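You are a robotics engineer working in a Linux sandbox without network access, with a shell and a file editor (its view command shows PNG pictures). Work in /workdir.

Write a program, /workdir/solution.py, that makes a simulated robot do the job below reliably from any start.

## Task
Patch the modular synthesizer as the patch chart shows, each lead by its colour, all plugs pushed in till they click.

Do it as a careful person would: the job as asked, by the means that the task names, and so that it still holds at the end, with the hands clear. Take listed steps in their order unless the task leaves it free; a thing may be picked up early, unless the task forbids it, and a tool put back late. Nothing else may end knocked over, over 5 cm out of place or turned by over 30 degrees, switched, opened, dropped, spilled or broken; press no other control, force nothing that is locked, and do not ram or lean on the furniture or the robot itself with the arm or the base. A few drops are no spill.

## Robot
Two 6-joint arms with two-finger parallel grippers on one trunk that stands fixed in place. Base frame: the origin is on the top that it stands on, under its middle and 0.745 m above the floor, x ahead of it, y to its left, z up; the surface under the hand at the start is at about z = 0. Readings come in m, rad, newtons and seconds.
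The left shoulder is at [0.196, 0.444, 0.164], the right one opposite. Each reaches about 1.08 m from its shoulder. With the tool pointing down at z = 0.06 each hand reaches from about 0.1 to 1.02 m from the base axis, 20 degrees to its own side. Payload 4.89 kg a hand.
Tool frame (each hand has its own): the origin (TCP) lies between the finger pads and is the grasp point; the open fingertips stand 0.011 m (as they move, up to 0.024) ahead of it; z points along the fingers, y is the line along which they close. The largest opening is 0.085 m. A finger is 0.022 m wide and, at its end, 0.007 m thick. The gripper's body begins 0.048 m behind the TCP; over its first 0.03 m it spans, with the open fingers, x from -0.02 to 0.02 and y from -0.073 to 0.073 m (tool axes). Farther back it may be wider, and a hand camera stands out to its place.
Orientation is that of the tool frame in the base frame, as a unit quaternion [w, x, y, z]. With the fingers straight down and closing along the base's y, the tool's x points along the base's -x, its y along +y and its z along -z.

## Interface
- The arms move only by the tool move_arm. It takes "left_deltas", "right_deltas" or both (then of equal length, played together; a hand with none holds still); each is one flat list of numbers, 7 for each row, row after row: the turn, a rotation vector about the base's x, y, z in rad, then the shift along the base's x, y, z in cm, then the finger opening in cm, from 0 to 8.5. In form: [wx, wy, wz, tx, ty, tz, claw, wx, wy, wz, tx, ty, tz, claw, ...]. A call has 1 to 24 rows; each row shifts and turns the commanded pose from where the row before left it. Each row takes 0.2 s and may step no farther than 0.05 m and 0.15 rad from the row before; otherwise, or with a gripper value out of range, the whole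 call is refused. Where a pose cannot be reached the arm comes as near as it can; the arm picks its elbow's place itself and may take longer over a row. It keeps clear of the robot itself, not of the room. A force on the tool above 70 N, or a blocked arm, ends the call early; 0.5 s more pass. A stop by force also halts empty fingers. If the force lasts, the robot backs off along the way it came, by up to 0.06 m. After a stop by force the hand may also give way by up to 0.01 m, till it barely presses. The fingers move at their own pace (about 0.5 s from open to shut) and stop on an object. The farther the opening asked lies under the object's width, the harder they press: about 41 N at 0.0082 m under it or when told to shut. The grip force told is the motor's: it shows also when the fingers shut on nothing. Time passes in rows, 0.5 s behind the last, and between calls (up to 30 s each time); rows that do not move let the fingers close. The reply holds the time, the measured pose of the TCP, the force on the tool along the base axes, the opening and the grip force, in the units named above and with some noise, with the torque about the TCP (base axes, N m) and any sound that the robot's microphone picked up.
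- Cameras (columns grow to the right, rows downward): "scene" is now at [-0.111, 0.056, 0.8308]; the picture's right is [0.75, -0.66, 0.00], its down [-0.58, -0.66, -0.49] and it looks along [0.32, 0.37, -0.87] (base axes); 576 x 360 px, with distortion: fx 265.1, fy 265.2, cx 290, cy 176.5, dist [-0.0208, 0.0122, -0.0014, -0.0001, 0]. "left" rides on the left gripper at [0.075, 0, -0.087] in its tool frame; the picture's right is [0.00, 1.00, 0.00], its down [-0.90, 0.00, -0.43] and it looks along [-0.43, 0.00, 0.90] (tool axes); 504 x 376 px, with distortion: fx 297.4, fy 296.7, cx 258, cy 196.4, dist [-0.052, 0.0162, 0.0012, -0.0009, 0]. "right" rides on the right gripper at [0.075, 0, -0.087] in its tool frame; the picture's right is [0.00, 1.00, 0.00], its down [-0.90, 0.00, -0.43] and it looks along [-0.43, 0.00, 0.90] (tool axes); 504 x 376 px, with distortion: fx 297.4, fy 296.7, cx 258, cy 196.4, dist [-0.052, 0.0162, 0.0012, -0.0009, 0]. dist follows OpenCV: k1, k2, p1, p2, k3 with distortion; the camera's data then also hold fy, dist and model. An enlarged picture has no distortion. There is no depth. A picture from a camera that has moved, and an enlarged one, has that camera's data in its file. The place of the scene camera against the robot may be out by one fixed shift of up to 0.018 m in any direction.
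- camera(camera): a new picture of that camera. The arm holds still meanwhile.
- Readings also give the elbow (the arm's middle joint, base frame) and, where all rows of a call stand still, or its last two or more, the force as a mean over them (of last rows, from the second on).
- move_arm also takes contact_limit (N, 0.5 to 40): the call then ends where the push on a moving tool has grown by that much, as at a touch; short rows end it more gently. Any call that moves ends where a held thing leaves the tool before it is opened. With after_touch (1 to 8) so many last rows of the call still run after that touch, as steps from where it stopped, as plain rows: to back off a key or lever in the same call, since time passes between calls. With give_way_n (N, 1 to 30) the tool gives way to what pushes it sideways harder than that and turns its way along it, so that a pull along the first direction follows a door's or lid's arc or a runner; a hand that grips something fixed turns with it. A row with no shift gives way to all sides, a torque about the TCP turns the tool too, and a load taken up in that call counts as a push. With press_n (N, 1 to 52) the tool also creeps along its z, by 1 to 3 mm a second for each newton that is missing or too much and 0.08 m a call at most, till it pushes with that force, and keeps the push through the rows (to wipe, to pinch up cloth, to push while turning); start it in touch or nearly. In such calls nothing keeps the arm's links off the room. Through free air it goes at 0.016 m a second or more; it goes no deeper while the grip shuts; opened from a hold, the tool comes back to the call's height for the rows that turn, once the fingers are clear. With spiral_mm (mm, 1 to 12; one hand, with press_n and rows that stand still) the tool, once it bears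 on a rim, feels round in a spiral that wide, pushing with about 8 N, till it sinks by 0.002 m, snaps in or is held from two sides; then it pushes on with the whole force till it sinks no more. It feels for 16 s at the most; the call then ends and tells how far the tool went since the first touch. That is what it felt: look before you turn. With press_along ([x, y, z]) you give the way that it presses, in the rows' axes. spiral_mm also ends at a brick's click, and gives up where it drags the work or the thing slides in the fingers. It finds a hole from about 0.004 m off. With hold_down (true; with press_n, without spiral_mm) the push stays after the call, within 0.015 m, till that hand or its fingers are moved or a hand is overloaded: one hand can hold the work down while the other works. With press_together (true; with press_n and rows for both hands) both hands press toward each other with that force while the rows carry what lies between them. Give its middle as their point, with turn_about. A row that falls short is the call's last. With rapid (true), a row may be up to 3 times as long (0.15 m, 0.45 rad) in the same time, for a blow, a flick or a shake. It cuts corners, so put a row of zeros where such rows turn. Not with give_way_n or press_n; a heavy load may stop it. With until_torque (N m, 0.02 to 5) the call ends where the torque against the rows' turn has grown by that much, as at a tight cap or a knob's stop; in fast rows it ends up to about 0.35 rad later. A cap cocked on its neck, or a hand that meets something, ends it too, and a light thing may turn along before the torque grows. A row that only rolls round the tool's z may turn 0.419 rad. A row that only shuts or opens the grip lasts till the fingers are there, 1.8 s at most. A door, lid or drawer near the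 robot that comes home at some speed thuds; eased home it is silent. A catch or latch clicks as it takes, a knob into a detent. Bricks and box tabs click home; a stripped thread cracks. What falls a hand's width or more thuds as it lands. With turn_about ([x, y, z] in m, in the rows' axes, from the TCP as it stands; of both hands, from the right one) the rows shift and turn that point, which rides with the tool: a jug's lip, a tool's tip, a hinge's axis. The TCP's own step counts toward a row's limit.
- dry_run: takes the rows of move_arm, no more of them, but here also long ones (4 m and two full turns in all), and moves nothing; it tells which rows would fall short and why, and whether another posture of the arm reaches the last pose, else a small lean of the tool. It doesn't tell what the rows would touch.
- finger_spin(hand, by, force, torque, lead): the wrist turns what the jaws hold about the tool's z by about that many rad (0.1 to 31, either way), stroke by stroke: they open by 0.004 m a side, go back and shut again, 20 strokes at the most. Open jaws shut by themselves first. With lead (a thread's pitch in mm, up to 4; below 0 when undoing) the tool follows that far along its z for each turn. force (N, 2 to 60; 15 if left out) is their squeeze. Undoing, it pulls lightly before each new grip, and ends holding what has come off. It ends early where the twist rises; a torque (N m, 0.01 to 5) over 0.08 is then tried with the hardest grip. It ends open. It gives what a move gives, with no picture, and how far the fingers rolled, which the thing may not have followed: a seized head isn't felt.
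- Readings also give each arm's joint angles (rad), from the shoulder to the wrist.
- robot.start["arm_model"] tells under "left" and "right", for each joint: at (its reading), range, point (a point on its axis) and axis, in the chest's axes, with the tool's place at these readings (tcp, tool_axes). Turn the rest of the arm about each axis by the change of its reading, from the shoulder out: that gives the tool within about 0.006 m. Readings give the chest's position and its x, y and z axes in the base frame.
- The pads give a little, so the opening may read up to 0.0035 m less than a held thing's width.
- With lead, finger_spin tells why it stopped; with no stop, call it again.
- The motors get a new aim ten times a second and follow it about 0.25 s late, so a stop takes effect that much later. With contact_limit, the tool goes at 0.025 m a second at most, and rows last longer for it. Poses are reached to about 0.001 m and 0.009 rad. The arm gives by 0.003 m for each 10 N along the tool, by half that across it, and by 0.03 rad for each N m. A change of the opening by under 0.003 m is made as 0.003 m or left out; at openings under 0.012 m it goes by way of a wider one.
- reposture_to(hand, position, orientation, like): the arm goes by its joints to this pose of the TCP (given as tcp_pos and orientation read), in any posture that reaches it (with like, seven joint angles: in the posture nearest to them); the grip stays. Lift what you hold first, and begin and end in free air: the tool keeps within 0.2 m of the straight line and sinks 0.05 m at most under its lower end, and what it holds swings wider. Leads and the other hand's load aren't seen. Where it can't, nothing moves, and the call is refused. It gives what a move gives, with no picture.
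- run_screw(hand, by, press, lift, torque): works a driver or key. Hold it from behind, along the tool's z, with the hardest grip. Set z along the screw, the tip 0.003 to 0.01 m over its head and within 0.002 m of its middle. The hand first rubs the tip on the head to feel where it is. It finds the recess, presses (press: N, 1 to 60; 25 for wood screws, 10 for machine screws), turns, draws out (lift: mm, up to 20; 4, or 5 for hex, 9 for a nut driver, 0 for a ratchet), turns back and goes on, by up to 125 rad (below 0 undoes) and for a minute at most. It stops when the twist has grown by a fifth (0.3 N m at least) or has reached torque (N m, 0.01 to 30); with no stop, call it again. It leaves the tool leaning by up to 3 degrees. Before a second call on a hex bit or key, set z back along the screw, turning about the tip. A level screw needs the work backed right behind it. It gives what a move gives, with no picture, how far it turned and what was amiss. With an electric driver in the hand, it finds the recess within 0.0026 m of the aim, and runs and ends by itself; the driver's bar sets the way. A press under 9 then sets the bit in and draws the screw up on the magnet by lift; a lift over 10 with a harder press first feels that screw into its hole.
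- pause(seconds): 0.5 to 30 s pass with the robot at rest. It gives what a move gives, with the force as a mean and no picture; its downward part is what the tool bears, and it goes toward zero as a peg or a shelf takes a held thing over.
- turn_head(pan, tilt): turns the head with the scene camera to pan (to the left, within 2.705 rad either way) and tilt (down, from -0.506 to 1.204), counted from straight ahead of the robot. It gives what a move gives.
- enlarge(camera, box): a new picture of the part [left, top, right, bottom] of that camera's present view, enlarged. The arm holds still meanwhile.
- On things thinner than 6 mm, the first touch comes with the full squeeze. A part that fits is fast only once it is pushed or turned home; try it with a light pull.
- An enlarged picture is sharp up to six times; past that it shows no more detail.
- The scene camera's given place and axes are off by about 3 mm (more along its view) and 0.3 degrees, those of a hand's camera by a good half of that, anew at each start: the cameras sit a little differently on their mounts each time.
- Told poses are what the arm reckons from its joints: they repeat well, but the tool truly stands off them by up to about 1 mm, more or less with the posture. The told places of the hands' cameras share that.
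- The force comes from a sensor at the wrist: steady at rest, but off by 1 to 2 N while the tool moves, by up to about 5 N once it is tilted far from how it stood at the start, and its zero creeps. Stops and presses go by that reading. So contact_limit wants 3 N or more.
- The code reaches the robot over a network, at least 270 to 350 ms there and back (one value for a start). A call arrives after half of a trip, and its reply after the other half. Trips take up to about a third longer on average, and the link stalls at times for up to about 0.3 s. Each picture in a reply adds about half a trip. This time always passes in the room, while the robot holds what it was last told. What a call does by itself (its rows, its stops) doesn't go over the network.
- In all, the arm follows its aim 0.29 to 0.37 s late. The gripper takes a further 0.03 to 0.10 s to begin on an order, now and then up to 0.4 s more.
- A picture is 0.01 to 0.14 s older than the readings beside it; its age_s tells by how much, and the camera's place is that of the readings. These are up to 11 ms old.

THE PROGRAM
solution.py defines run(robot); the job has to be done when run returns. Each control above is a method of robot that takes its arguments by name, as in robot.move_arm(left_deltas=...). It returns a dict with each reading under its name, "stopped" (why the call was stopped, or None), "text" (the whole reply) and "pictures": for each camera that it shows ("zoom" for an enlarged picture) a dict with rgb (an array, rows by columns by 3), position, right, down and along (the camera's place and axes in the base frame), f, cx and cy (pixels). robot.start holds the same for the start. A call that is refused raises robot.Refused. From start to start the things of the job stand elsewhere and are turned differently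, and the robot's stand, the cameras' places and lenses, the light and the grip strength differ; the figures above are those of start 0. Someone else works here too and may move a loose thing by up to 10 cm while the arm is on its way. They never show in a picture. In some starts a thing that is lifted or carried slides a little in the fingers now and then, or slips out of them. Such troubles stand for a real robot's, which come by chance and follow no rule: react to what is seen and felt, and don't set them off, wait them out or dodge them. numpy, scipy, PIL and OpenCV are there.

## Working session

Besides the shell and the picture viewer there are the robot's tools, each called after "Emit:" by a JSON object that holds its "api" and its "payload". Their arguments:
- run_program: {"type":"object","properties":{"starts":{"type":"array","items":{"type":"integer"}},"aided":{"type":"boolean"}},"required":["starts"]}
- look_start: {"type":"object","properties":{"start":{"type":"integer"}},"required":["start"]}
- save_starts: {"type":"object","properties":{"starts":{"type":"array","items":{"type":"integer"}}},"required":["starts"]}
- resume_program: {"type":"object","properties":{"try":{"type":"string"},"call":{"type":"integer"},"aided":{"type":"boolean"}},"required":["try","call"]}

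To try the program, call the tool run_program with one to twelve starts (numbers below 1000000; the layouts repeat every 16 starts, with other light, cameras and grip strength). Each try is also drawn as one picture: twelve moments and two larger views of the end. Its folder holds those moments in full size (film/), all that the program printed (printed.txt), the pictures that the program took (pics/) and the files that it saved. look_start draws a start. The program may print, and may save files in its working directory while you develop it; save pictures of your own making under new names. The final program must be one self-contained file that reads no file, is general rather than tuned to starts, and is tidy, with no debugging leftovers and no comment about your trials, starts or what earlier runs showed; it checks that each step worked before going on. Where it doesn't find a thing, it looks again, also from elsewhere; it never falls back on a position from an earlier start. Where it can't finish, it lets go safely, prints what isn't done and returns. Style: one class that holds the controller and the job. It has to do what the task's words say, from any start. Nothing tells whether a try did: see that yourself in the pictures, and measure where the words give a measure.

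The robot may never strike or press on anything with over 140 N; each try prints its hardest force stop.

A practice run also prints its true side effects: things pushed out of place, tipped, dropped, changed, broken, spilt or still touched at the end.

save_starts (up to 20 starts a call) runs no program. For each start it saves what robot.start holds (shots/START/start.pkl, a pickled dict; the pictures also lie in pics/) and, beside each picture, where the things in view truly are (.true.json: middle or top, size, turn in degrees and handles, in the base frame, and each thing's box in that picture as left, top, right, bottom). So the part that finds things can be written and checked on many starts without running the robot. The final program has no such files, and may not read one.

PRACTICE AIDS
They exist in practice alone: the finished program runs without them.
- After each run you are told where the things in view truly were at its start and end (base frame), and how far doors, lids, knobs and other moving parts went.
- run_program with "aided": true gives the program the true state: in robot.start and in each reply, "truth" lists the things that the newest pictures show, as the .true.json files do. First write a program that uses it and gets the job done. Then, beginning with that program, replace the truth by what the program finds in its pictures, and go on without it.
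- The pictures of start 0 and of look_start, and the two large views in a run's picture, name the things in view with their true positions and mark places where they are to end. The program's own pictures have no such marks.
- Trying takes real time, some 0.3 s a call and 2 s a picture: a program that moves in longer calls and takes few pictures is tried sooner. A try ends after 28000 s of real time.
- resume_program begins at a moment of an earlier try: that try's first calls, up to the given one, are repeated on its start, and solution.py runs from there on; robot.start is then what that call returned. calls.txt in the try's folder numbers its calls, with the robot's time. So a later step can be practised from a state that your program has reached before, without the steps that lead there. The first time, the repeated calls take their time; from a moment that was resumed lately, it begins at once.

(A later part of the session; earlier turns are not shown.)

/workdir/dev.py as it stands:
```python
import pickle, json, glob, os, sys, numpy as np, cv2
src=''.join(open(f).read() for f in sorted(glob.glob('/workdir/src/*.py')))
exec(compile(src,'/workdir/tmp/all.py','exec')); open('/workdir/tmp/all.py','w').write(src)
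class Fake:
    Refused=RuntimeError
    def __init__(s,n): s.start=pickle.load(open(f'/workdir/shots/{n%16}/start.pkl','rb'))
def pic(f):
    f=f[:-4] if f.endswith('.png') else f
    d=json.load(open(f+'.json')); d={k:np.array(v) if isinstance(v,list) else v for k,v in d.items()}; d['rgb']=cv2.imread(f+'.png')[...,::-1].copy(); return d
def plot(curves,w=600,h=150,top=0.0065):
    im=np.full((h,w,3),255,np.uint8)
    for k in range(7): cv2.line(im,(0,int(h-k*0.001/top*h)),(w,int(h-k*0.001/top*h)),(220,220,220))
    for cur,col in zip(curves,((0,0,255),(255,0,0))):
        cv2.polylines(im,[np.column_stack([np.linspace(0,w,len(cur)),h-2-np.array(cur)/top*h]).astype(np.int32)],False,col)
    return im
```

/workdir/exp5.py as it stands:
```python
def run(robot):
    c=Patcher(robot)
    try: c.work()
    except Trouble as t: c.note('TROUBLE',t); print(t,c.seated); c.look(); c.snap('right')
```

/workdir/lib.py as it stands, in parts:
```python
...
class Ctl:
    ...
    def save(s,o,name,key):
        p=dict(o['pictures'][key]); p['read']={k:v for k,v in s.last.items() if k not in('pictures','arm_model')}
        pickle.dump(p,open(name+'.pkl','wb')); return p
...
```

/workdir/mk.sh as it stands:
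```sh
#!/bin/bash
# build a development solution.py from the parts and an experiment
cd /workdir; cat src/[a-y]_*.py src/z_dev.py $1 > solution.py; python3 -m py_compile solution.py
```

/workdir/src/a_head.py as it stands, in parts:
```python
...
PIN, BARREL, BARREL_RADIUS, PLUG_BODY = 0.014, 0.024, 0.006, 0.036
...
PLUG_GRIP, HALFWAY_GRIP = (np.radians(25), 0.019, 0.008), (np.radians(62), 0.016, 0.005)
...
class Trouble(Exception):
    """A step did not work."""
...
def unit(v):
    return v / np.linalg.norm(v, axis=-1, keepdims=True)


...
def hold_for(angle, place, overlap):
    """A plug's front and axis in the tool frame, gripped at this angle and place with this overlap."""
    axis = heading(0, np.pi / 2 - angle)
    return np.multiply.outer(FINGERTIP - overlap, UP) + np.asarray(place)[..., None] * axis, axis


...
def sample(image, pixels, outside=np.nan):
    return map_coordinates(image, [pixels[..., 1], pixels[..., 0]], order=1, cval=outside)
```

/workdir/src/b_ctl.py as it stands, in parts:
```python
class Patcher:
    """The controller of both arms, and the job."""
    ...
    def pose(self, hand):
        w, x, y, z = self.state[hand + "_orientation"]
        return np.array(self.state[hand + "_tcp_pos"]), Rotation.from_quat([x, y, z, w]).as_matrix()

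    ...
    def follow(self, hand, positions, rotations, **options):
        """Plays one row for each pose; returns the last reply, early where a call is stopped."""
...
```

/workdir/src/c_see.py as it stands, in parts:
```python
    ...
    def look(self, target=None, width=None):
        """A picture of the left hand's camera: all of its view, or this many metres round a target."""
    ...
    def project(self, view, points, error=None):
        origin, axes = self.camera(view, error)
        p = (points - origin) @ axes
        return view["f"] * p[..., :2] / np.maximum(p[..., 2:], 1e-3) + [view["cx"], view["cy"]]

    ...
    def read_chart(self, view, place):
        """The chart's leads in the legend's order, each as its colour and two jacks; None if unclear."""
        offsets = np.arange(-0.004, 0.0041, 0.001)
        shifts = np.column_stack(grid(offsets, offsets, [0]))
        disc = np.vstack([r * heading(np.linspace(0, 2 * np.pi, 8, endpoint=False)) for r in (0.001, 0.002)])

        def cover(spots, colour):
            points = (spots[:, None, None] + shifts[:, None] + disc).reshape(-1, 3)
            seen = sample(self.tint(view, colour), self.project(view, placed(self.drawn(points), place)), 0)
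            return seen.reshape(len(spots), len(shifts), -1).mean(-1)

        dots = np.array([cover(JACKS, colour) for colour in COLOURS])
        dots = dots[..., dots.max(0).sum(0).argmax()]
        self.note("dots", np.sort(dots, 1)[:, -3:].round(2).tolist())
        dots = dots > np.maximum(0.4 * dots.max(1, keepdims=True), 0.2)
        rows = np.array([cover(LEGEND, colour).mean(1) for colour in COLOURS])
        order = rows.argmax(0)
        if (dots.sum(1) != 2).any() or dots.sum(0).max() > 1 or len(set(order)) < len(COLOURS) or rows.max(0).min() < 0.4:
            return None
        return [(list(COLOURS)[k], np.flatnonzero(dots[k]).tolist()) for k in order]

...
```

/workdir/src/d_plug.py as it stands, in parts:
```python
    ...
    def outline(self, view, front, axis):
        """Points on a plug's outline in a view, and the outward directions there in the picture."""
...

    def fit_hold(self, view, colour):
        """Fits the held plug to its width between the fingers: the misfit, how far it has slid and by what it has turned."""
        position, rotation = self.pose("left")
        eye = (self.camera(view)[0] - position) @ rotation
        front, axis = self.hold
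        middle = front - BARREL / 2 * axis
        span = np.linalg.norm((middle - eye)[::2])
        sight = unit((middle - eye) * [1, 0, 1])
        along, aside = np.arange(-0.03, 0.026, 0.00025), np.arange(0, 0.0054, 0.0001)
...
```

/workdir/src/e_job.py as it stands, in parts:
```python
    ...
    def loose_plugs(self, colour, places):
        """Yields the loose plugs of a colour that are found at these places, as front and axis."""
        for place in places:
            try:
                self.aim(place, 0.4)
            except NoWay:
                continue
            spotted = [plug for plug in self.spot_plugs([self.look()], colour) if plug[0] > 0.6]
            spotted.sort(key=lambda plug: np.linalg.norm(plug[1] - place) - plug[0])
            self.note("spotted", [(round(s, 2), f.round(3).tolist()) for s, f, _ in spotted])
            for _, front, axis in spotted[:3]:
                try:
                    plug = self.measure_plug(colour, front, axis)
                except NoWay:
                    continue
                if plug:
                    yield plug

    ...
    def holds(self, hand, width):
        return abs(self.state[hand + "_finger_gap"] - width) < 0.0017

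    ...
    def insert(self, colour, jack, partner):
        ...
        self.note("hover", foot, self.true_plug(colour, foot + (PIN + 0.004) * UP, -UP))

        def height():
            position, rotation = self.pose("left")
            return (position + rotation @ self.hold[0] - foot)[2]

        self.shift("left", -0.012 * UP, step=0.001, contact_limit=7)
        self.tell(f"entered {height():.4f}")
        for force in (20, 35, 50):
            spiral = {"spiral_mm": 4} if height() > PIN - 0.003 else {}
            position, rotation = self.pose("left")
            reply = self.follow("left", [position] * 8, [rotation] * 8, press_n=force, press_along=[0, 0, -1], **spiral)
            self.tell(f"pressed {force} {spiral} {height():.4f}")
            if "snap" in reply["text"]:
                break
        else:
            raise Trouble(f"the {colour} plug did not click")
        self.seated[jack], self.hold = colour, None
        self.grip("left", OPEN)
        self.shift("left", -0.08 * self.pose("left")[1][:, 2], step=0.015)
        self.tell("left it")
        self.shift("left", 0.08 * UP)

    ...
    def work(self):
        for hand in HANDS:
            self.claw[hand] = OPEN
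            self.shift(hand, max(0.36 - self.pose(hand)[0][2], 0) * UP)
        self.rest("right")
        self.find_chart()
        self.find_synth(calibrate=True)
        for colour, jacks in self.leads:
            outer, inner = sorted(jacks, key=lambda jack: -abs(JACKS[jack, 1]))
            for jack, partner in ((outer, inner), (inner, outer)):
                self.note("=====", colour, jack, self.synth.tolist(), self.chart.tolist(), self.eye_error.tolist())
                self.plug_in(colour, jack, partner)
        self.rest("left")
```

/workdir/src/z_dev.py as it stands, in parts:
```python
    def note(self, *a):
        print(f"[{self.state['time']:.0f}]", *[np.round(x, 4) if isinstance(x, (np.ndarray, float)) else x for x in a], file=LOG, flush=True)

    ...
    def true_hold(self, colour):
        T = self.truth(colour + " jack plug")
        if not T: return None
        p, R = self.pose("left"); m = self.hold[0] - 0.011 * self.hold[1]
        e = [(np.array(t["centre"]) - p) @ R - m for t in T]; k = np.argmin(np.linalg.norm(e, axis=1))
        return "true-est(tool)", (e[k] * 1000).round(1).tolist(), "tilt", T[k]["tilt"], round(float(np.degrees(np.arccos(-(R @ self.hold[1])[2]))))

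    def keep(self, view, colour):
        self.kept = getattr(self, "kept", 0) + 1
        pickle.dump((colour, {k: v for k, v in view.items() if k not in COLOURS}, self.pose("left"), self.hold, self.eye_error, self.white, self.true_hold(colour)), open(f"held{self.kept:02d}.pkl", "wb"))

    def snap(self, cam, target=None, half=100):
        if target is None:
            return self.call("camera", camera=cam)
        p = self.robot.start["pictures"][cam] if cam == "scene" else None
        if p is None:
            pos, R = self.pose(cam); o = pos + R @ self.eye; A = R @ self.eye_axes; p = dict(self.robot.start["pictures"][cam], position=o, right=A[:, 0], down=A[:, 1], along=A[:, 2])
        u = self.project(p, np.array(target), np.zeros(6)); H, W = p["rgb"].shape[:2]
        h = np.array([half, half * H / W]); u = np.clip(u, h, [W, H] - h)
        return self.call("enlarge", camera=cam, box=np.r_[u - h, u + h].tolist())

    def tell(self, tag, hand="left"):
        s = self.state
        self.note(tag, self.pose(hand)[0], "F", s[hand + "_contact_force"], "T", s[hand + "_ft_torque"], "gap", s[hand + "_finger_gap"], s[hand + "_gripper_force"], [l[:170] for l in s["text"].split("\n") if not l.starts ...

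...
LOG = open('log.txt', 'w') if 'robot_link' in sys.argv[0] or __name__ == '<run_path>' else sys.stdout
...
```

View /workdir/tmp/a.png

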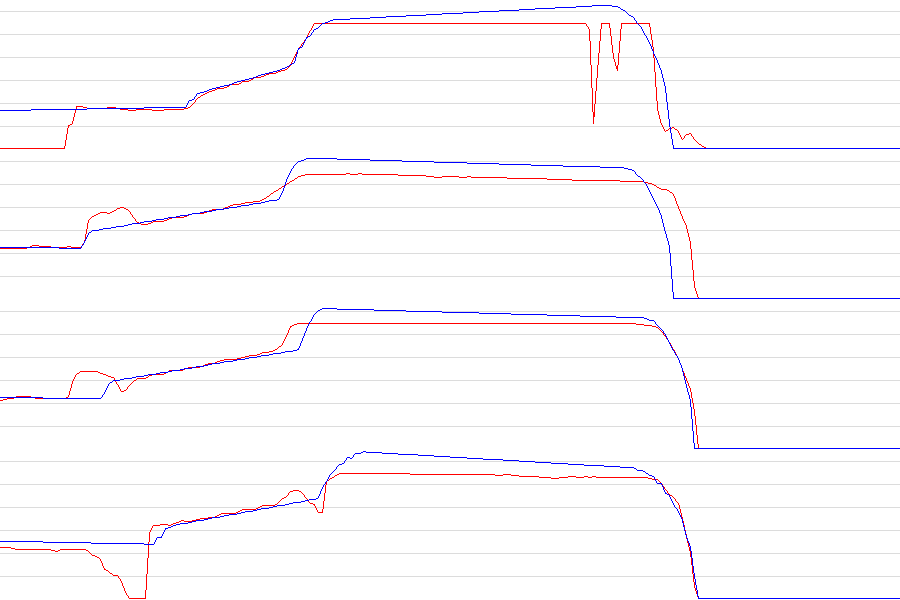

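```bash
cd /workdir && python3 - <<'E'
def sub(f,a,b):
    s=open(f).read(); assert s.count(a)==1,(f,a,s.count(a)); open(f,'w').write(s.replace(a,b))
A,B,C,D,J='src/a_head.py','src/b_ctl.py','src/c_see.py','src/d_plug.py','src/e_job.py'
s=open(D).read()
i=s.index('    def fit_hold(')
s=s[:i]+'''    def front_edge(self, view, colour, front, axis):
        """How far a plug's front lies ahead of where it is expected, along its axis, and how clearly it shows."""
        points, normals = self.outline(view, front, axis)
        forward = unit(np.diff(self.project(view, np.array([front, front + PIN * axis])), axis=0)[0])
        arc = normals @ forward > 0.45
        slides = np.arange(-0.014, 0.014, 0.0001)
        pixels = self.project(view, points[arc] + slides[:, None, None] * axis)
        millimetre = 0.001 * view["f"] / np.linalg.norm(front - view["position"]) * normals[arc]
        tint = self.tint(view, colour)
        inside, outside = (np.mean([sample(tint, pixels + d * millimetre, 0) for d in steps], 0)
                           for steps in ((-0.15, -0.4, -1, -2.5), (0.15, 0.4, 1)))
        clearness = (inside - outside).mean(1)
        return slides[clearness.argmax()], clearness.max()

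    def check_hold(self, colour):
        """Looks whether the plug in the left hand has slid along itself; notes it and returns how far."""
        position, rotation = self.pose("left")
        front, axis = position + rotation @ self.hold[0], rotation @ self.hold[1]
        view = self.look(front - 0.008 * axis, 0.085)
        slide, clearness = self.front_edge(view, colour, front, axis)
        self.note("held", slide * 1000, float(clearness), self.true_hold(colour))
        self.keep(view, colour)
        if clearness < 0.3 or not self.holds("left", 2 * BARREL_RADIUS):
            raise Trouble(f"the {colour} plug is not in the fingers as it should be")
        if abs(slide) > 0.0008:
            self.hold = self.hold[0] + slide * self.hold[1], self.hold[1]
        return abs(slide)

'''
open(D,'w').write(s)
sub(J,'''        for force in (20, 35, 50):
            spiral = {"spiral_mm": 4} if height() > PIN - 0.003 else {}
            position, rotation = self.pose("left")
            reply = self.follow("left", [position] * 8, [rotation] * 8, press_n=force, press_along=[0, 0, -1], **spiral)
            self.tell(f"pressed {force} {spiral} {height():.4f}")
            if "snap" in reply["text"]:
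                break
        else:
            raise Trouble(f"the {colour} plug did not click")
''','''        def press(force, **options):
            position, rotation = self.pose("left")
            reply = self.follow("left", [position] * 7, [rotation] * 7, press_n=force, press_along=[0, 0, -1], **options)
            self.tell(f"pressed {force} {options} {height():.4f}")
            return "snap" in reply["text"]

        clicked = False
        for _ in range(2):
            if height() > PIN - 0.003:
                clicked = press(12, spiral_mm=4)
        if height() > PIN - 0.003:
            raise Trouble(f"the {colour} plug does not find its jack")
        if not (clicked or any(press(force) for force in (16, 26, 36, 46, 52))):
            raise Trouble(f"the {colour} plug did not click")
''')
sub(J,'''self.note("=====", colour, jack, self.synth.tolist(), self.chart.tolist(), self.eye_error.tolist())''','''self.note("=====", colour, jack); self.save()''')
s=open('src/z_dev.py').read()
s=s.replace('''    def snap(''','''    def save(self):
        n = self.robot.n
        self.note("call", n)
        pickle.dump({k: getattr(self, k) for k in ("synth", "chart", "eye_error", "white", "leads", "seated", "claw", "hold", "tether")}, open(f"state{n}.pkl", "wb"))

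    def snap(''')
s+='''
class Counted:
    def __init__(s, robot): s.r = robot; s.n = 0; s.start = robot.start; s.Refused = robot.Refused
    def __getattr__(s, k):
        def f(**a):
            s.n += 1
            r = getattr(s.r, k)(**a)
            if k == "move_arm":
                extra = [l[:150] for l in r["text"].split("\\n") if not l.startswith(("left", "right", "chest", "head", "time", "stops so far")) and "force on the tool changed" not in l]
                if extra and "press_n" not in a: print(f"   call {s.n} t={r['time']}", list(a), extra, file=LOG, flush=True)
            return r
        return f
'''
open('src/z_dev.py','w').write(s)
sub('src/c_see.py','''        self.note("dots", np.sort(dots, 1)[:, -3:].round(2).tolist())
''','')
sub(J,'(round(s, 2), f.round(3).tolist())','(round(float(s), 2), f.round(3).tolist())')
E
sed -i 's/c=Patcher(robot)/c=Patcher(Counted(robot))/' exp5.py
python3 - <<'E'
from dev import *
c=Patcher(Fake(1)); c.eye_error=np.array([0.4846,0.4003,1.9836,-0.6161,0.8967,-3.6338])/1000
for (f,h) in (('055',hold_for(np.pi/2,0.013,0.0046)),('065',hold_for(*PLUG_GRIP)),('071',hold_for(*PLUG_GRIP)),('080',hold_for(*PLUG_GRIP))):
    v=pic(f'runs/014_start1/pics/{f}_zoom');R=np.column_stack([v['right'],v['down'],v['along']])@c.eye_axes.T;P=v['position']-R@c.eye
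    print(f,c.front_edge(v,'red',P+R@h[0],R@h[1]))
E
./mk.sh exp5.py
```

```text
055 (np.float64(0.0001999999999999138), np.float32(0.8568063))
065 (np.float64(0.0006999999999999108), np.float32(0.57988054))
071 (np.float64(0.0007999999999999102), np.float32(0.8995476))
080 (np.float64(0.0006999999999999108), np.float32(0.79645175))
```

```bash
cd /workdir && sed -i 's/if abs(slide) > 0.0008:/if abs(slide) > 0.0012:/' src/d_plug.py && ./mk.sh exp5.py
```

```text
(no output)
```

Emit:
{"api": "run_program", "payload": {"starts": [1,4,6,8], "aided": true}}

```text
start 1: the program ran to its end; ended at 420 s after 261 calls; force stops 0; side effects: modlead blue a is still touched; picture: runs/016_start1/film.png
truly, at the start (base frame, m): red synthesizer lead middle [0.137, 0.67, 0.003]; yellow synthesizer lead middle [0.366, 0.644, 0.003]; yellow jack plug middle [0.315, 0.719, 0.006], turned -150.0 degrees; yellow jack plug middle [0.36, 0.745, 0.006], turned -154.0 degrees; blue synthesizer lead middle [0.244, 0.241, 0.002]; blue jack plug middle [0.246, 0.179, 0.006], turned 5.0 degrees; blue jack plug middle [0.298, 0.182, 0.006], turned -176.0 degrees; green synthesizer lead middle [0.395, 0.196, 0.003]; green jack plug middle [0.367, 0.103, 0.006], turned -4.0 degrees; green jack plug middle [0.419, 0.102, 0.006], turned 180.0 degrees; patch chart middle [0.503, 0.457, 0.133], turned -86.0 degrees; modular synthesizer middle [0.288, 0.407, 0.034], turned -91.0 degrees; longest diffuser block middle [0.315, -0.125, 0.048], turned -90.0 degrees; long diffuser block middle [0.24, -0.125, 0.037], turned -90.0 degrees; medium diffuser block middle [0.39, -0.2, 0.026], turned -90.0 degrees; medium diffuser block middle [0.315, -0.2, 0.026], turned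 -90.0 degrees
truly, at the end (base frame, m): red synthesizer lead middle [0.243, 0.497, 0.109]; red jack plug middle [0.289, 0.461, 0.066], turned -176.0 degrees; red jack plug middle [0.287, 0.537, 0.066], turned -165.0 degrees; yellow synthesizer lead middle [0.266, 0.455, 0.148]; yellow jack plug middle [0.266, 0.498, 0.066], turned -135.0 degrees; yellow jack plug middle [0.291, 0.385, 0.066], turned 17.0 degrees; blue synthesizer lead middle [0.206, 0.249, 0.091]; blue jack plug middle [0.283, 0.312, 0.127], turned -7.0 degrees; blue jack plug middle [0.23, 0.226, 0.006], turned 73.0 degrees; green synthesizer lead middle [0.395, 0.196, 0.003]; green jack plug middle [0.367, 0.103, 0.006], turned -4.0 degrees; green jack plug middle [0.419, 0.102, 0.006], turned 180.0 degrees; modular synthesizer middle [0.295, 0.404, 0.034], turned -88.0 degrees; patch chart middle [0.503, 0.457, 0.133], turned -86.0 degrees; long diffuser block middle [0.39, -0.275, 0.037], turned -90.0 degrees; longest diffuser block middle [0.315, -0.125, 0.048], turned -90.0 degrees
the synthesizer is no longer where it was {0: 'red', 3: 'red', 1: 'yellow', 6: 'yellow'}

start 4: the program ran to its end; ended at 654 s after 415 calls; force stops 0; side effects: modlead green b is still touched; picture: runs/016_start4/film.png
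truly, at the start (base frame, m): red synthesizer lead middle [0.22, 0.56, 0.003]; red jack plug middle [0.238, 0.655, 0.006], turned 155.0 degrees; red jack plug middle [0.285, 0.633, 0.006], turned -25.0 degrees; yellow synthesizer lead middle [0.36, 0.607, 0.003]; yellow jack plug middle [0.341, 0.702, 0.006], turned 176.0 degrees; yellow jack plug middle [0.393, 0.698, 0.006], turned 176.0 degrees; blue synthesizer lead middle [0.215, 0.173, 0.003]; blue jack plug middle [0.228, 0.077, 0.006], turned -156.0 degrees; blue jack plug middle [0.275, 0.098, 0.006], turned -156.0 degrees; green synthesizer lead middle [0.398, 0.101, 0.003]; green jack plug middle [0.407, 0.005, 0.006], turned 20.0 degrees; green jack plug middle [0.456, 0.023, 0.006], turned -158.0 degrees; longest diffuser block middle [0.315, -0.175, 0.048], turned -90.0 degrees; long diffuser block middle [0.24, -0.175, 0.037], turned -90.0 degrees
truly, at the end (base frame, m): red synthesizer lead middle [0.257, 0.465, 0.086]; red jack plug middle [0.298, 0.43, 0.066], turned 135.0 degrees; red jack plug middle [0.303, 0.506, 0.066], turned 172.0 degrees; yellow synthesizer lead middle [0.325, 0.426, 0.122]; yellow jack plug middle [0.279, 0.469, 0.066], turned 136.0 degrees; yellow jack plug middle [0.293, 0.354, 0.066], turned 117.0 degrees; blue synthesizer lead middle [0.292, 0.358, 0.092]; blue jack plug middle [0.273, 0.393, 0.066], turned 23.0 degrees; blue jack plug middle [0.288, 0.278, 0.066], turned -20.0 degrees; green synthesizer lead middle [0.294, 0.282, 0.136]; green jack plug middle [0.264, 0.242, 0.066], turned -41.0 degrees; green jack plug middle [0.266, 0.316, 0.126], turned 142.0 degrees; modular synthesizer middle [0.298, 0.373, 0.034], turned -94.0 degrees; patch chart middle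 [0.54, 0.483, 0.133], turned -92.0 degrees; longest diffuser block middle [0.315, -0.175, 0.048], turned -90.0 degrees; medium diffuser block middle [0.39, -0.25, 0.026], turned -90.0 degrees
the synthesizer is no longer where it was {0: 'red', 3: 'red', 1: 'yellow', 6: 'yellow', 9: 'blue', 4: 'blue', 10: 'green'}

start 6: the program ran to its end; ended at 658 s after 410 calls; force stops 0; side effects: modlead green b is still touched; picture: runs/016_start6/film.png
truly, at the start (base frame, m): red synthesizer lead middle [0.091, 0.71, 0.003]; red jack plug middle [0.112, 0.804, 0.006], turned 153.0 degrees; yellow synthesizer lead middle [0.346, 0.701, 0.003]; yellow jack plug middle [0.315, 0.793, 0.006], turned -177.0 degrees; yellow jack plug middle [0.367, 0.796, 0.006], turned -176.0 degrees; blue synthesizer lead middle [0.1, 0.186, 0.003]; green synthesizer lead middle [0.343, 0.194, 0.003]; modular synthesizer middle [0.265, 0.47, 0.034], turned -75.0 degrees; patch chart middle [0.512, 0.398, 0.133], turned -88.0 degrees; longest diffuser block middle [0.315, -0.075, 0.048], turned -90.0 degrees; medium diffuser block middle [0.39, -0.15, 0.026], turned -90.0 degrees; long diffuser block middle [0.24, -0.075, 0.037], turned -90.0 degrees; medium diffuser block middle [0.315, -0.15, 0.026], turned -90.0 degrees; long diffuser block middle [0.39, -0.225, 0.037], turned -90.0 degrees; long diffuser block middle [0.24, -0.15, 0.037], turned -90.0 degrees; medium diffuser block middle [0.315, -0.225, 0.026], turned -90.0 degrees
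truly, at the end (base frame, m): red synthesizer lead middle [0.194, 0.548, 0.105]; red jack plug middle [0.246, 0.524, 0.066], turned -140.0 degrees; red jack plug middle [0.227, 0.598, 0.066], turned -148.0 degrees; yellow synthesizer lead middle [0.225, 0.508, 0.102]; yellow jack plug middle [0.215, 0.555, 0.067], turned -127.0 degrees; yellow jack plug middle [0.266, 0.451, 0.066], turned 27.0 degrees; blue synthesizer lead middle [0.253, 0.455, 0.091]; blue jack plug middle [0.235, 0.482, 0.068], turned -85.0 degrees; blue jack plug middle [0.285, 0.377, 0.066], turned -12.0 degrees; green synthesizer lead middle [0.224, 0.363, 0.167]; green jack plug middle [0.273, 0.335, 0.066], turned -22.0 degrees; green jack plug middle [0.253, 0.408, 0.125], turned -5.0 degrees; modular synthesizer middle [0.265, 0.47, 0.034], turned -75.0 degrees; patch chart middle [0.512, 0.398, 0.133], turned -88.0 degrees; long diffuser block middle [0.39, -0.225, 0.037], turned -90.0 degrees; medium diffuser block middle [0.39, -0.15, 0.026], turned -90.0 degrees
the synthesizer is no longer where it was {0: 'red', 3: 'red', 1: 'yellow', 6: 'yellow', 9: 'blue', 4: 'blue', 10: 'green'}

start 8: the program ran to its end; ended at 147 s after 108 calls; force stops 0; side effects: none; picture: runs/016_start8/film.png
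truly, at the start (base frame, m): red synthesizer lead middle [0.243, 0.586, 0.003]; red jack plug middle [0.232, 0.645, 0.006], turned -168.0 degrees; red jack plug middle [0.283, 0.656, 0.006], turned 11.0 degrees; yellow synthesizer lead middle [0.423, 0.669, 0.003]; yellow jack plug middle [0.392, 0.749, 0.006], turned -157.0 degrees; yellow jack plug middle [0.44, 0.769, 0.006], turned 23.0 degrees; blue synthesizer lead middle [0.079, 0.182, 0.003]; green synthesizer lead middle [0.395, 0.248, 0.003]; green jack plug middle [0.383, 0.191, 0.006], turned 151.0 degrees; green jack plug middle [0.429, 0.166, 0.006], turned 151.0 degrees; patch chart middle [0.544, 0.455, 0.133], turned -88.0 degrees; modular synthesizer middle [0.315, 0.431, 0.034], turned -91.0 degrees; longest diffuser block middle [0.315, -0.125, 0.048], turned -90.0 degrees; long diffuser block middle [0.24, -0.125, 0.037], turned -90.0 degrees; medium diffuser block middle [0.39, -0.2, 0.026], turned -90.0 degrees; medium diffuser block middle [0.315, -0.2, 0.026], turned -90.0 degrees
truly, at the end (base frame, m): red synthesizer lead middle [0.247, 0.605, 0.065]; red jack plug middle [0.285, 0.609, 0.009], turned 151.0 degrees; red jack plug middle [0.313, 0.564, 0.066], turned -177.0 degrees; yellow synthesizer lead middle [0.423, 0.669, 0.003]; yellow jack plug middle [0.392, 0.749, 0.006], turned -157.0 degrees; yellow jack plug middle [0.44, 0.769, 0.006], turned 23.0 degrees; blue synthesizer lead middle [0.079, 0.182, 0.003]; blue jack plug middle [0.071, 0.085, 0.006], turned -168.0 degrees; blue jack plug middle [0.122, 0.095, 0.006], turned -169.0 degrees; green synthesizer lead middle [0.395, 0.248, 0.003]; green jack plug middle [0.383, 0.191, 0.006], turned 151.0 degrees; green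 jack plug middle [0.429, 0.166, 0.006], turned 151.0 degrees; modular synthesizer middle [0.315, 0.431, 0.034], turned -91.0 degrees; patch chart middle [0.544, 0.455, 0.133], turned -88.0 degrees; long diffuser block middle [0.39, -0.275, 0.037], turned -90.0 degrees; longest diffuser block middle [0.315, -0.125, 0.048], turned -90.0 degrees
no red plug is found within reach {0: 'red'}
```

```bash
cd /workdir; for d in runs/016_*; do echo $d; tail -7 $d/log.txt | cut -c1-200; done; cat runs/016_*/log.txt | grep "   call" | cut -c1-250 | head -20
```

```text
runs/016_start1
[393] vise [0.2979 0.1118 0.2422] F [-2.4, 2.5, -1.2] T [0.0, 0.0, -0.33] gap 0.0036 27.2 []
[400] in vise 1.0 [-0.3261  0.6664 -0.6666] [1.5069 1.4584 0.    ] ('true-est', [-0.1, -0.5, -1.1], 'tilt', 103, 100)
[404] regripped [0.2959 0.1754 0.2385] F [0.7, -2.9, 0.5] T [0.18, 0.06, 0.01] gap 0.012 32.2 []
[407] held 0.2 0.8877 ('true-est(tool)', [-0.7, 0.4, 0.6], 'tilt', 103, 100)
[418] side -12.0 outward -25.6795
[418] panel [288.8937 406.7737 -28.792 ] 1 4 1.0887
[418] TROUBLE the synthesizer is no longer where it was
runs/016_start4
[622] held 0.5 0.7833 ('true-est(tool)', [-0.5, 0.1, -0.1], 'tilt', 99, 99)
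[628] vise [0.2728 0.203  0.2444] F [0.5, 1.5, -1.2] T [0.09, -0.11, 0.07] gap 0.0037 24.3 []
[633] in vise 0.9688 [ 1.0766  0.3938 -0.4237] [0.5581 1.2345 0.    ] ('true-est', [0.3, -0.3, -1.1], 'tilt', 99, 100)
[636] regripped [0.2894 0.2643 0.2417] F [-0.3, 0.9, -2.2] T [-0.3, 0.04, 0.08] gap 0.012 28.7 []
[639] held 0.5 0.6205 ('true-est(tool)', [-0.8, 0.3, 1.3], 'tilt', 99, 100)
[653] side 48.0 outward -26.2439
[653] TROUBLE the synthesizer is no longer where it was
runs/016_start6
[633] vise [0.3203 0.3217 0.2449] F [-0.3, 2.5, -2.0] T [0.27, -0.06, -0.17] gap 0.0035 31.9 []
[639] in vise 1.0 [ 1.4538  0.3237 -0.0871] [-0.2433  0.8278 -0.    ] ('true-est', [0.2, -0.8, -0.9], 'tilt', 99, 100)
[642] regripped [0.3197 0.3846 0.2429] F [-2.7, -1.8, -2.5] T [-0.23, -0.22, 0.49] gap 0.0119 37.3 []
[645] held 0.3 0.9027 ('true-est(tool)', [-0.7, -0.4, 0.9], 'tilt', 99, 100)
[656] side -30.0 outward -3.4496
[656] panel [261.8091 469.9338 287.9078] 2 3 0.3338
[656] TROUBLE the synthesizer is no longer where it was
runs/016_start8
[122] spotted [(0.73, [0.293, 0.61, 0.006])]
[129] measured 0.6546 [0.2948 0.6121 0.0047] [ 0.8822  0.2675 -0.3876] ('true-est', [-0.1, -0.2, 0.0], 'tilt', 71, 67)
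[132] spotted [(0.75, [0.289, 0.609, 0.006])]
[139] measured 0.6266 [0.2931 0.6143 0.0152] [0.8932 0.4383 0.1006] ('true-est', [1.7, -0.5, -5.1], 'tilt', 71, 96)
[142] spotted []
[145] spotted []
[145] TROUBLE no red plug is found within reach
```

```bash
cd /workdir; for s in 1 6; do echo "--- $s"; grep -E "=====|panel|hover|pressed|side|left it| vise \[[^F]*$" runs/016_start$s/log.txt | sed -E "s/\[0\.[0-9 .]+\] F/F/; s/T \[[^]]*\]//; s/'true-est', //; s/\[\]$//" | cut -c1-130; done
```

```text
--- 1
[28] panel [287.6491 407.8025 -14.6855   0.4732   0.5016   1.9059  -0.727    0.9494  -3.9789] 25 25 0.0654
[28] ===== red 0
[62] vise [0.4  0.59 0.27] [ 0.     -0.9394  0.3429]
[96] side 12.0 outward 28.1259
[96] panel [287.7279 407.7369 -14.5267] 6 6 0.0785
[100] hover [0.2867 0.5411 0.055 ] ([-0.7, -1.1, -1.0], 'tilt', 1, 0)
[105] pressed 16 {} 0.0030 F [-0.4, 1.1, 12.3]  gap 0.012 32.1 
[108] pressed 26 {} 0.0004 F [-2.3, -0.8, 25.9]  gap 0.012 31.7 ['heard: snap']
[112] left it F [-0.1, 0.0, -1.2]  gap 0.0237 0.0 
[114] ===== red 3
[141] vise [0.34 0.53 0.21] [ 0.3213 -0.8827  0.3429]
[174] side -18.0 outward 11.2788
[174] panel [287.8645 408.0463 -14.2669] 7 7 0.084
[178] hover [0.2857 0.4652 0.055 ] ([-0.7, -0.2, -1.0], 'tilt', 1, 0)
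[184] pressed 16 {} 0.0054 F [-1.2, -2.8, 15.7]  gap 0.0117 31.5 
[186] pressed 26 {} 0.0008 F [-4.2, -5.1, 27.1]  gap 0.0117 31.5 ['heard: snap']
[190] left it F [-0.1, 0.2, 0.2]  gap 0.0237 0.0 
[191] ===== yellow 1
[228] vise [0.4  0.59 0.27] [ 0.     -0.9394  0.3429]
[263] side 42.0 outward 22.2233
[263] panel [287.7039 407.8987 -14.0512] 6 6 0.1186
[267] hover [0.264  0.5035 0.055 ] ([-0.0, -0.5, 0.0], 'tilt', 1, 0)
[272] pressed 16 {} 0.0053 F [-1.0, -0.9, 15.5]  gap 0.012 31.5 
[275] pressed 26 {} 0.0005 F [-1.3, -2.6, 23.7]  gap 0.012 31.7 ['heard: snap']
[279] left it F [-0.4, -0.5, -0.5]  gap 0.0237 0.0 
[280] ===== yellow 6
[307] vise [0.32 0.47 0.24] [ 0.3382 -0.9291  0.1494]
[343] side -30.0 outward -7.9134
[343] panel [287.7449 408.1546 -15.7691] 7 7 0.1021
[346] hover [0.2844 0.3892 0.055 ] ([-1.4, -0.2, 0.0], 'tilt', 0, 0)
[352] pressed 16 {} 0.0005 F [-0.4, -2.5, 9.7]  gap 0.0117 31.8 ['heard: snap']
[356] left it F [-0.2, 0.1, 0.1]  gap 0.0244 0.1 
[358] ===== blue 9
[382] vise [0.3  0.14 0.24] [ 0.     -0.9888  0.1494]
[418] side -12.0 outward -25.6795
[418] panel [288.8937 406.7737 -28.792 ] 1 4 1.0887
--- 6
[29] panel [263.3555 469.8606 257.5476   0.413   -0.6472  -1.702    0.9763   0.5948  -0.6279] 26 26 0.0467
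[29] ===== red 0
[61] vise [0.38 0.59 0.3 ] [ 0.1631 -0.9251  0.3429]
[95] side 30.0 outward 46.9548
[95] panel [263.7577 469.5503 258.0052] 6 6 0.0465
[99] hover [0.2268 0.5977 0.055 ] ([-0.8, -0.7, -1.0], 'tilt', 1, 0)
[105] pressed 16 {} 0.0039 F [1.3, -1.2, 11.5]  gap 0.0119 36.6 
[107] pressed 26 {} 0.0015 F [-0.4, -3.2, 23.7]  gap 0.0119 36.9 ['heard: snap']
[111] left it F [-0.2, -1.2, 0.2]  gap 0.0243 0.1 
[113] ===== red 3
[140] vise [0.34 0.53 0.27] [ 0.3213 -0.8827  0.3429]
[173] side 0.0 outward 29.3461
[173] panel [263.8227 469.7168 257.0726] 7 7 0.0147
[177] hover [0.2464 0.5242 0.055 ] ([-0.4, -0.2, -1.0], 'tilt', 1, 0)
[182] pressed 16 {} 0.0067 F [-2.1, -2.1, 15.9]  gap 0.0116 36.3 
[184] pressed 26 {} 0.0016 F [-2.1, -2.6, 17.9]  gap 0.0116 36.4 ['heard: snap']
[188] left it F [-0.2, -1.1, 0.5]  gap 0.0243 0.1 
[190] ===== yellow 1
[229] vise [0.38 0.59 0.3 ] [ 0.1631 -0.9251  0.3429]
[264] side 60.0 outward 41.2351
[264] panel [263.9386 469.6262 258.3387] 7 7 0.085
[267] hover [0.2154 0.5553 0.055 ] ([-0.4, -0.3, -1.0], 'tilt', 1, 0)
[273] pressed 16 {} 0.0014 F [0.8, -0.2, 9.1]  gap 0.0119 36.8 ['heard: snap']
[277] left it F [-0.4, -0.5, -0.5]  gap 0.0243 0.0 
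[279] ===== yellow 6
[306] vise [0.34 0.53 0.27] [ 0.3213 -0.8827  0.3429]
[339] side -12.0 outward 8.5291
[339] panel [263.9548 469.6838 256.2234] 7 7 0.034
[343] hover [0.2659 0.4505 0.055 ] ([-0.9, -0.5, 0.0], 'tilt', 0, 0)
[349] pressed 16 {} 0.0023 F [-1.8, 0.6, 10.2]  gap 0.0116 37.1 
[352] pressed 26 {} -0.0000 F [-7.7, -2.7, 29.0]  gap 0.0116 36.6 ['heard: snap']
[356] left it F [-0.9, -0.3, 0.4]  gap 0.0243 0.0 
[357] ===== blue 9
[384] vise [0.36 0.2  0.24] [ 0.     -0.9888  0.1494]
[418] side 6.0 outward -10.8158
[418] panel [263.6233 470.0369 256.763 ] 6 6 0.0564
[422] hover [0.2849 0.3771 0.055 ] ([-0.9, 0.9, 0.0], 'tilt', 1, 0)
[427] pressed 16 {} 0.0048 F [0.0, -1.7, 14.8]  gap 0.0116 36.5 
[430] pressed 26 {} 0.0001 F [-2.8, -2.6, 24.2]  gap 0.0116 37.0 ['heard: snap']
[434] left it F [-1.1, -0.5, 0.0]  gap 0.0243 0.2 
[435] ===== blue 4
[464] vise [0.32 0.38 0.24] [ 0.     -0.9888  0.1494]
[498] side 48.0 outward 19.5926
[498] panel [263.5471 469.7438 254.9987] 5 6 0.1371
[502] hover [0.2346 0.4819 0.055 ] ([-0.6, -0.9, 2.0], 'tilt', 1, 0)
[507] pressed 16 {} 0.0018 F [-0.4, -0.8, 15.1]  gap 0.0116 36.4 
[510] pressed 26 {} -0.0000 F [-2.7, -3.3, 24.8]  gap 0.0116 36.9 
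[512] pressed 36 {} -0.0012 F [-4.4, -5.0, 36.3]  gap 0.0116 36.1 
[515] pressed 46 {} -0.0045 F [-3.2, -5.5, 47.6]  gap 0.0116 37.0 ['heard: snap']
[519] left it F [-0.5, -0.1, -0.5]  gap 0.0243 0.0 
[520] ===== green 10
[546] vise [0.36 0.2  0.24] [ 0.     -0.9888  0.1494]
[580] side -24.0 outward -21.834
[580] panel [263.3393 470.1256 260.1898] 5 5 0.1423
[584] hover [0.2735 0.3348 0.055 ] ([-1.5, 0.2, 0.0], 'tilt', 0, 0)
[590] pressed 16 {} 0.0019 F [-0.9, -2.1, 9.8]  gap 0.0119 36.8 
[592] pressed 26 {} -0.0004 F [-4.5, -2.6, 24.9]  gap 0.0119 37.4 ['heard: snap']
[596] left it F [-1.1, -0.4, 0.7]  gap 0.0243 0.1 
[598] ===== green 7
[623] vise [0.32 0.35 0.24] [ 0.     -0.9888  0.1494]
[656] side -30.0 outward -3.4496
[656] panel [261.8091 469.9338 287.9078] 2 3 0.3338
```

```bash
cd /workdir && ls && ls src runs | head -60 && wc -l src/* && cat mk.sh exp5.py
```

```text
__pycache__
dev.py
exp1.py
exp2.py
exp3.py
exp4.py
exp5.py
exp6.py
kin.py
lib.py
mk.sh
mont.py
pics
pk.py
runs
shots
solution.py
src
start0
tmp
runs:
002_start1
003_start1
004_start1
005_start1
006_start6
007_start6
008_start6
009_start6
010_start6
011_start6
012_start0
012_start10
012_start3
012_start5
013_start0
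013_start1
013_start10
013_start11
013_start2
013_start3
013_start4
013_start7
013_start8
013_start9
014_start1
014_start4
014_start6
015_start6
016_start1
016_start4
016_start6
016_start8

src:
a_head.py
b_ctl.py
c_see.py
d_plug.py
e_job.py
z_dev.py
  132 src/a_head.py
  310 src/b_ctl.py
  169 src/c_see.py
  149 src/d_plug.py
  272 src/e_job.py
   66 src/z_dev.py
 1098 total
#!/bin/bash
# build a development solution.py from the parts and an experiment
cd /workdir; cat src/[a-y]_*.py src/z_dev.py $1 > solution.py; python3 -m py_compile solution.py
def run(robot):
    c=Patcher(Counted(robot))
    try: c.work()
    except Trouble as t: c.note('TROUBLE',t); print(t,c.seated); c.look(); c.snap('right')
```

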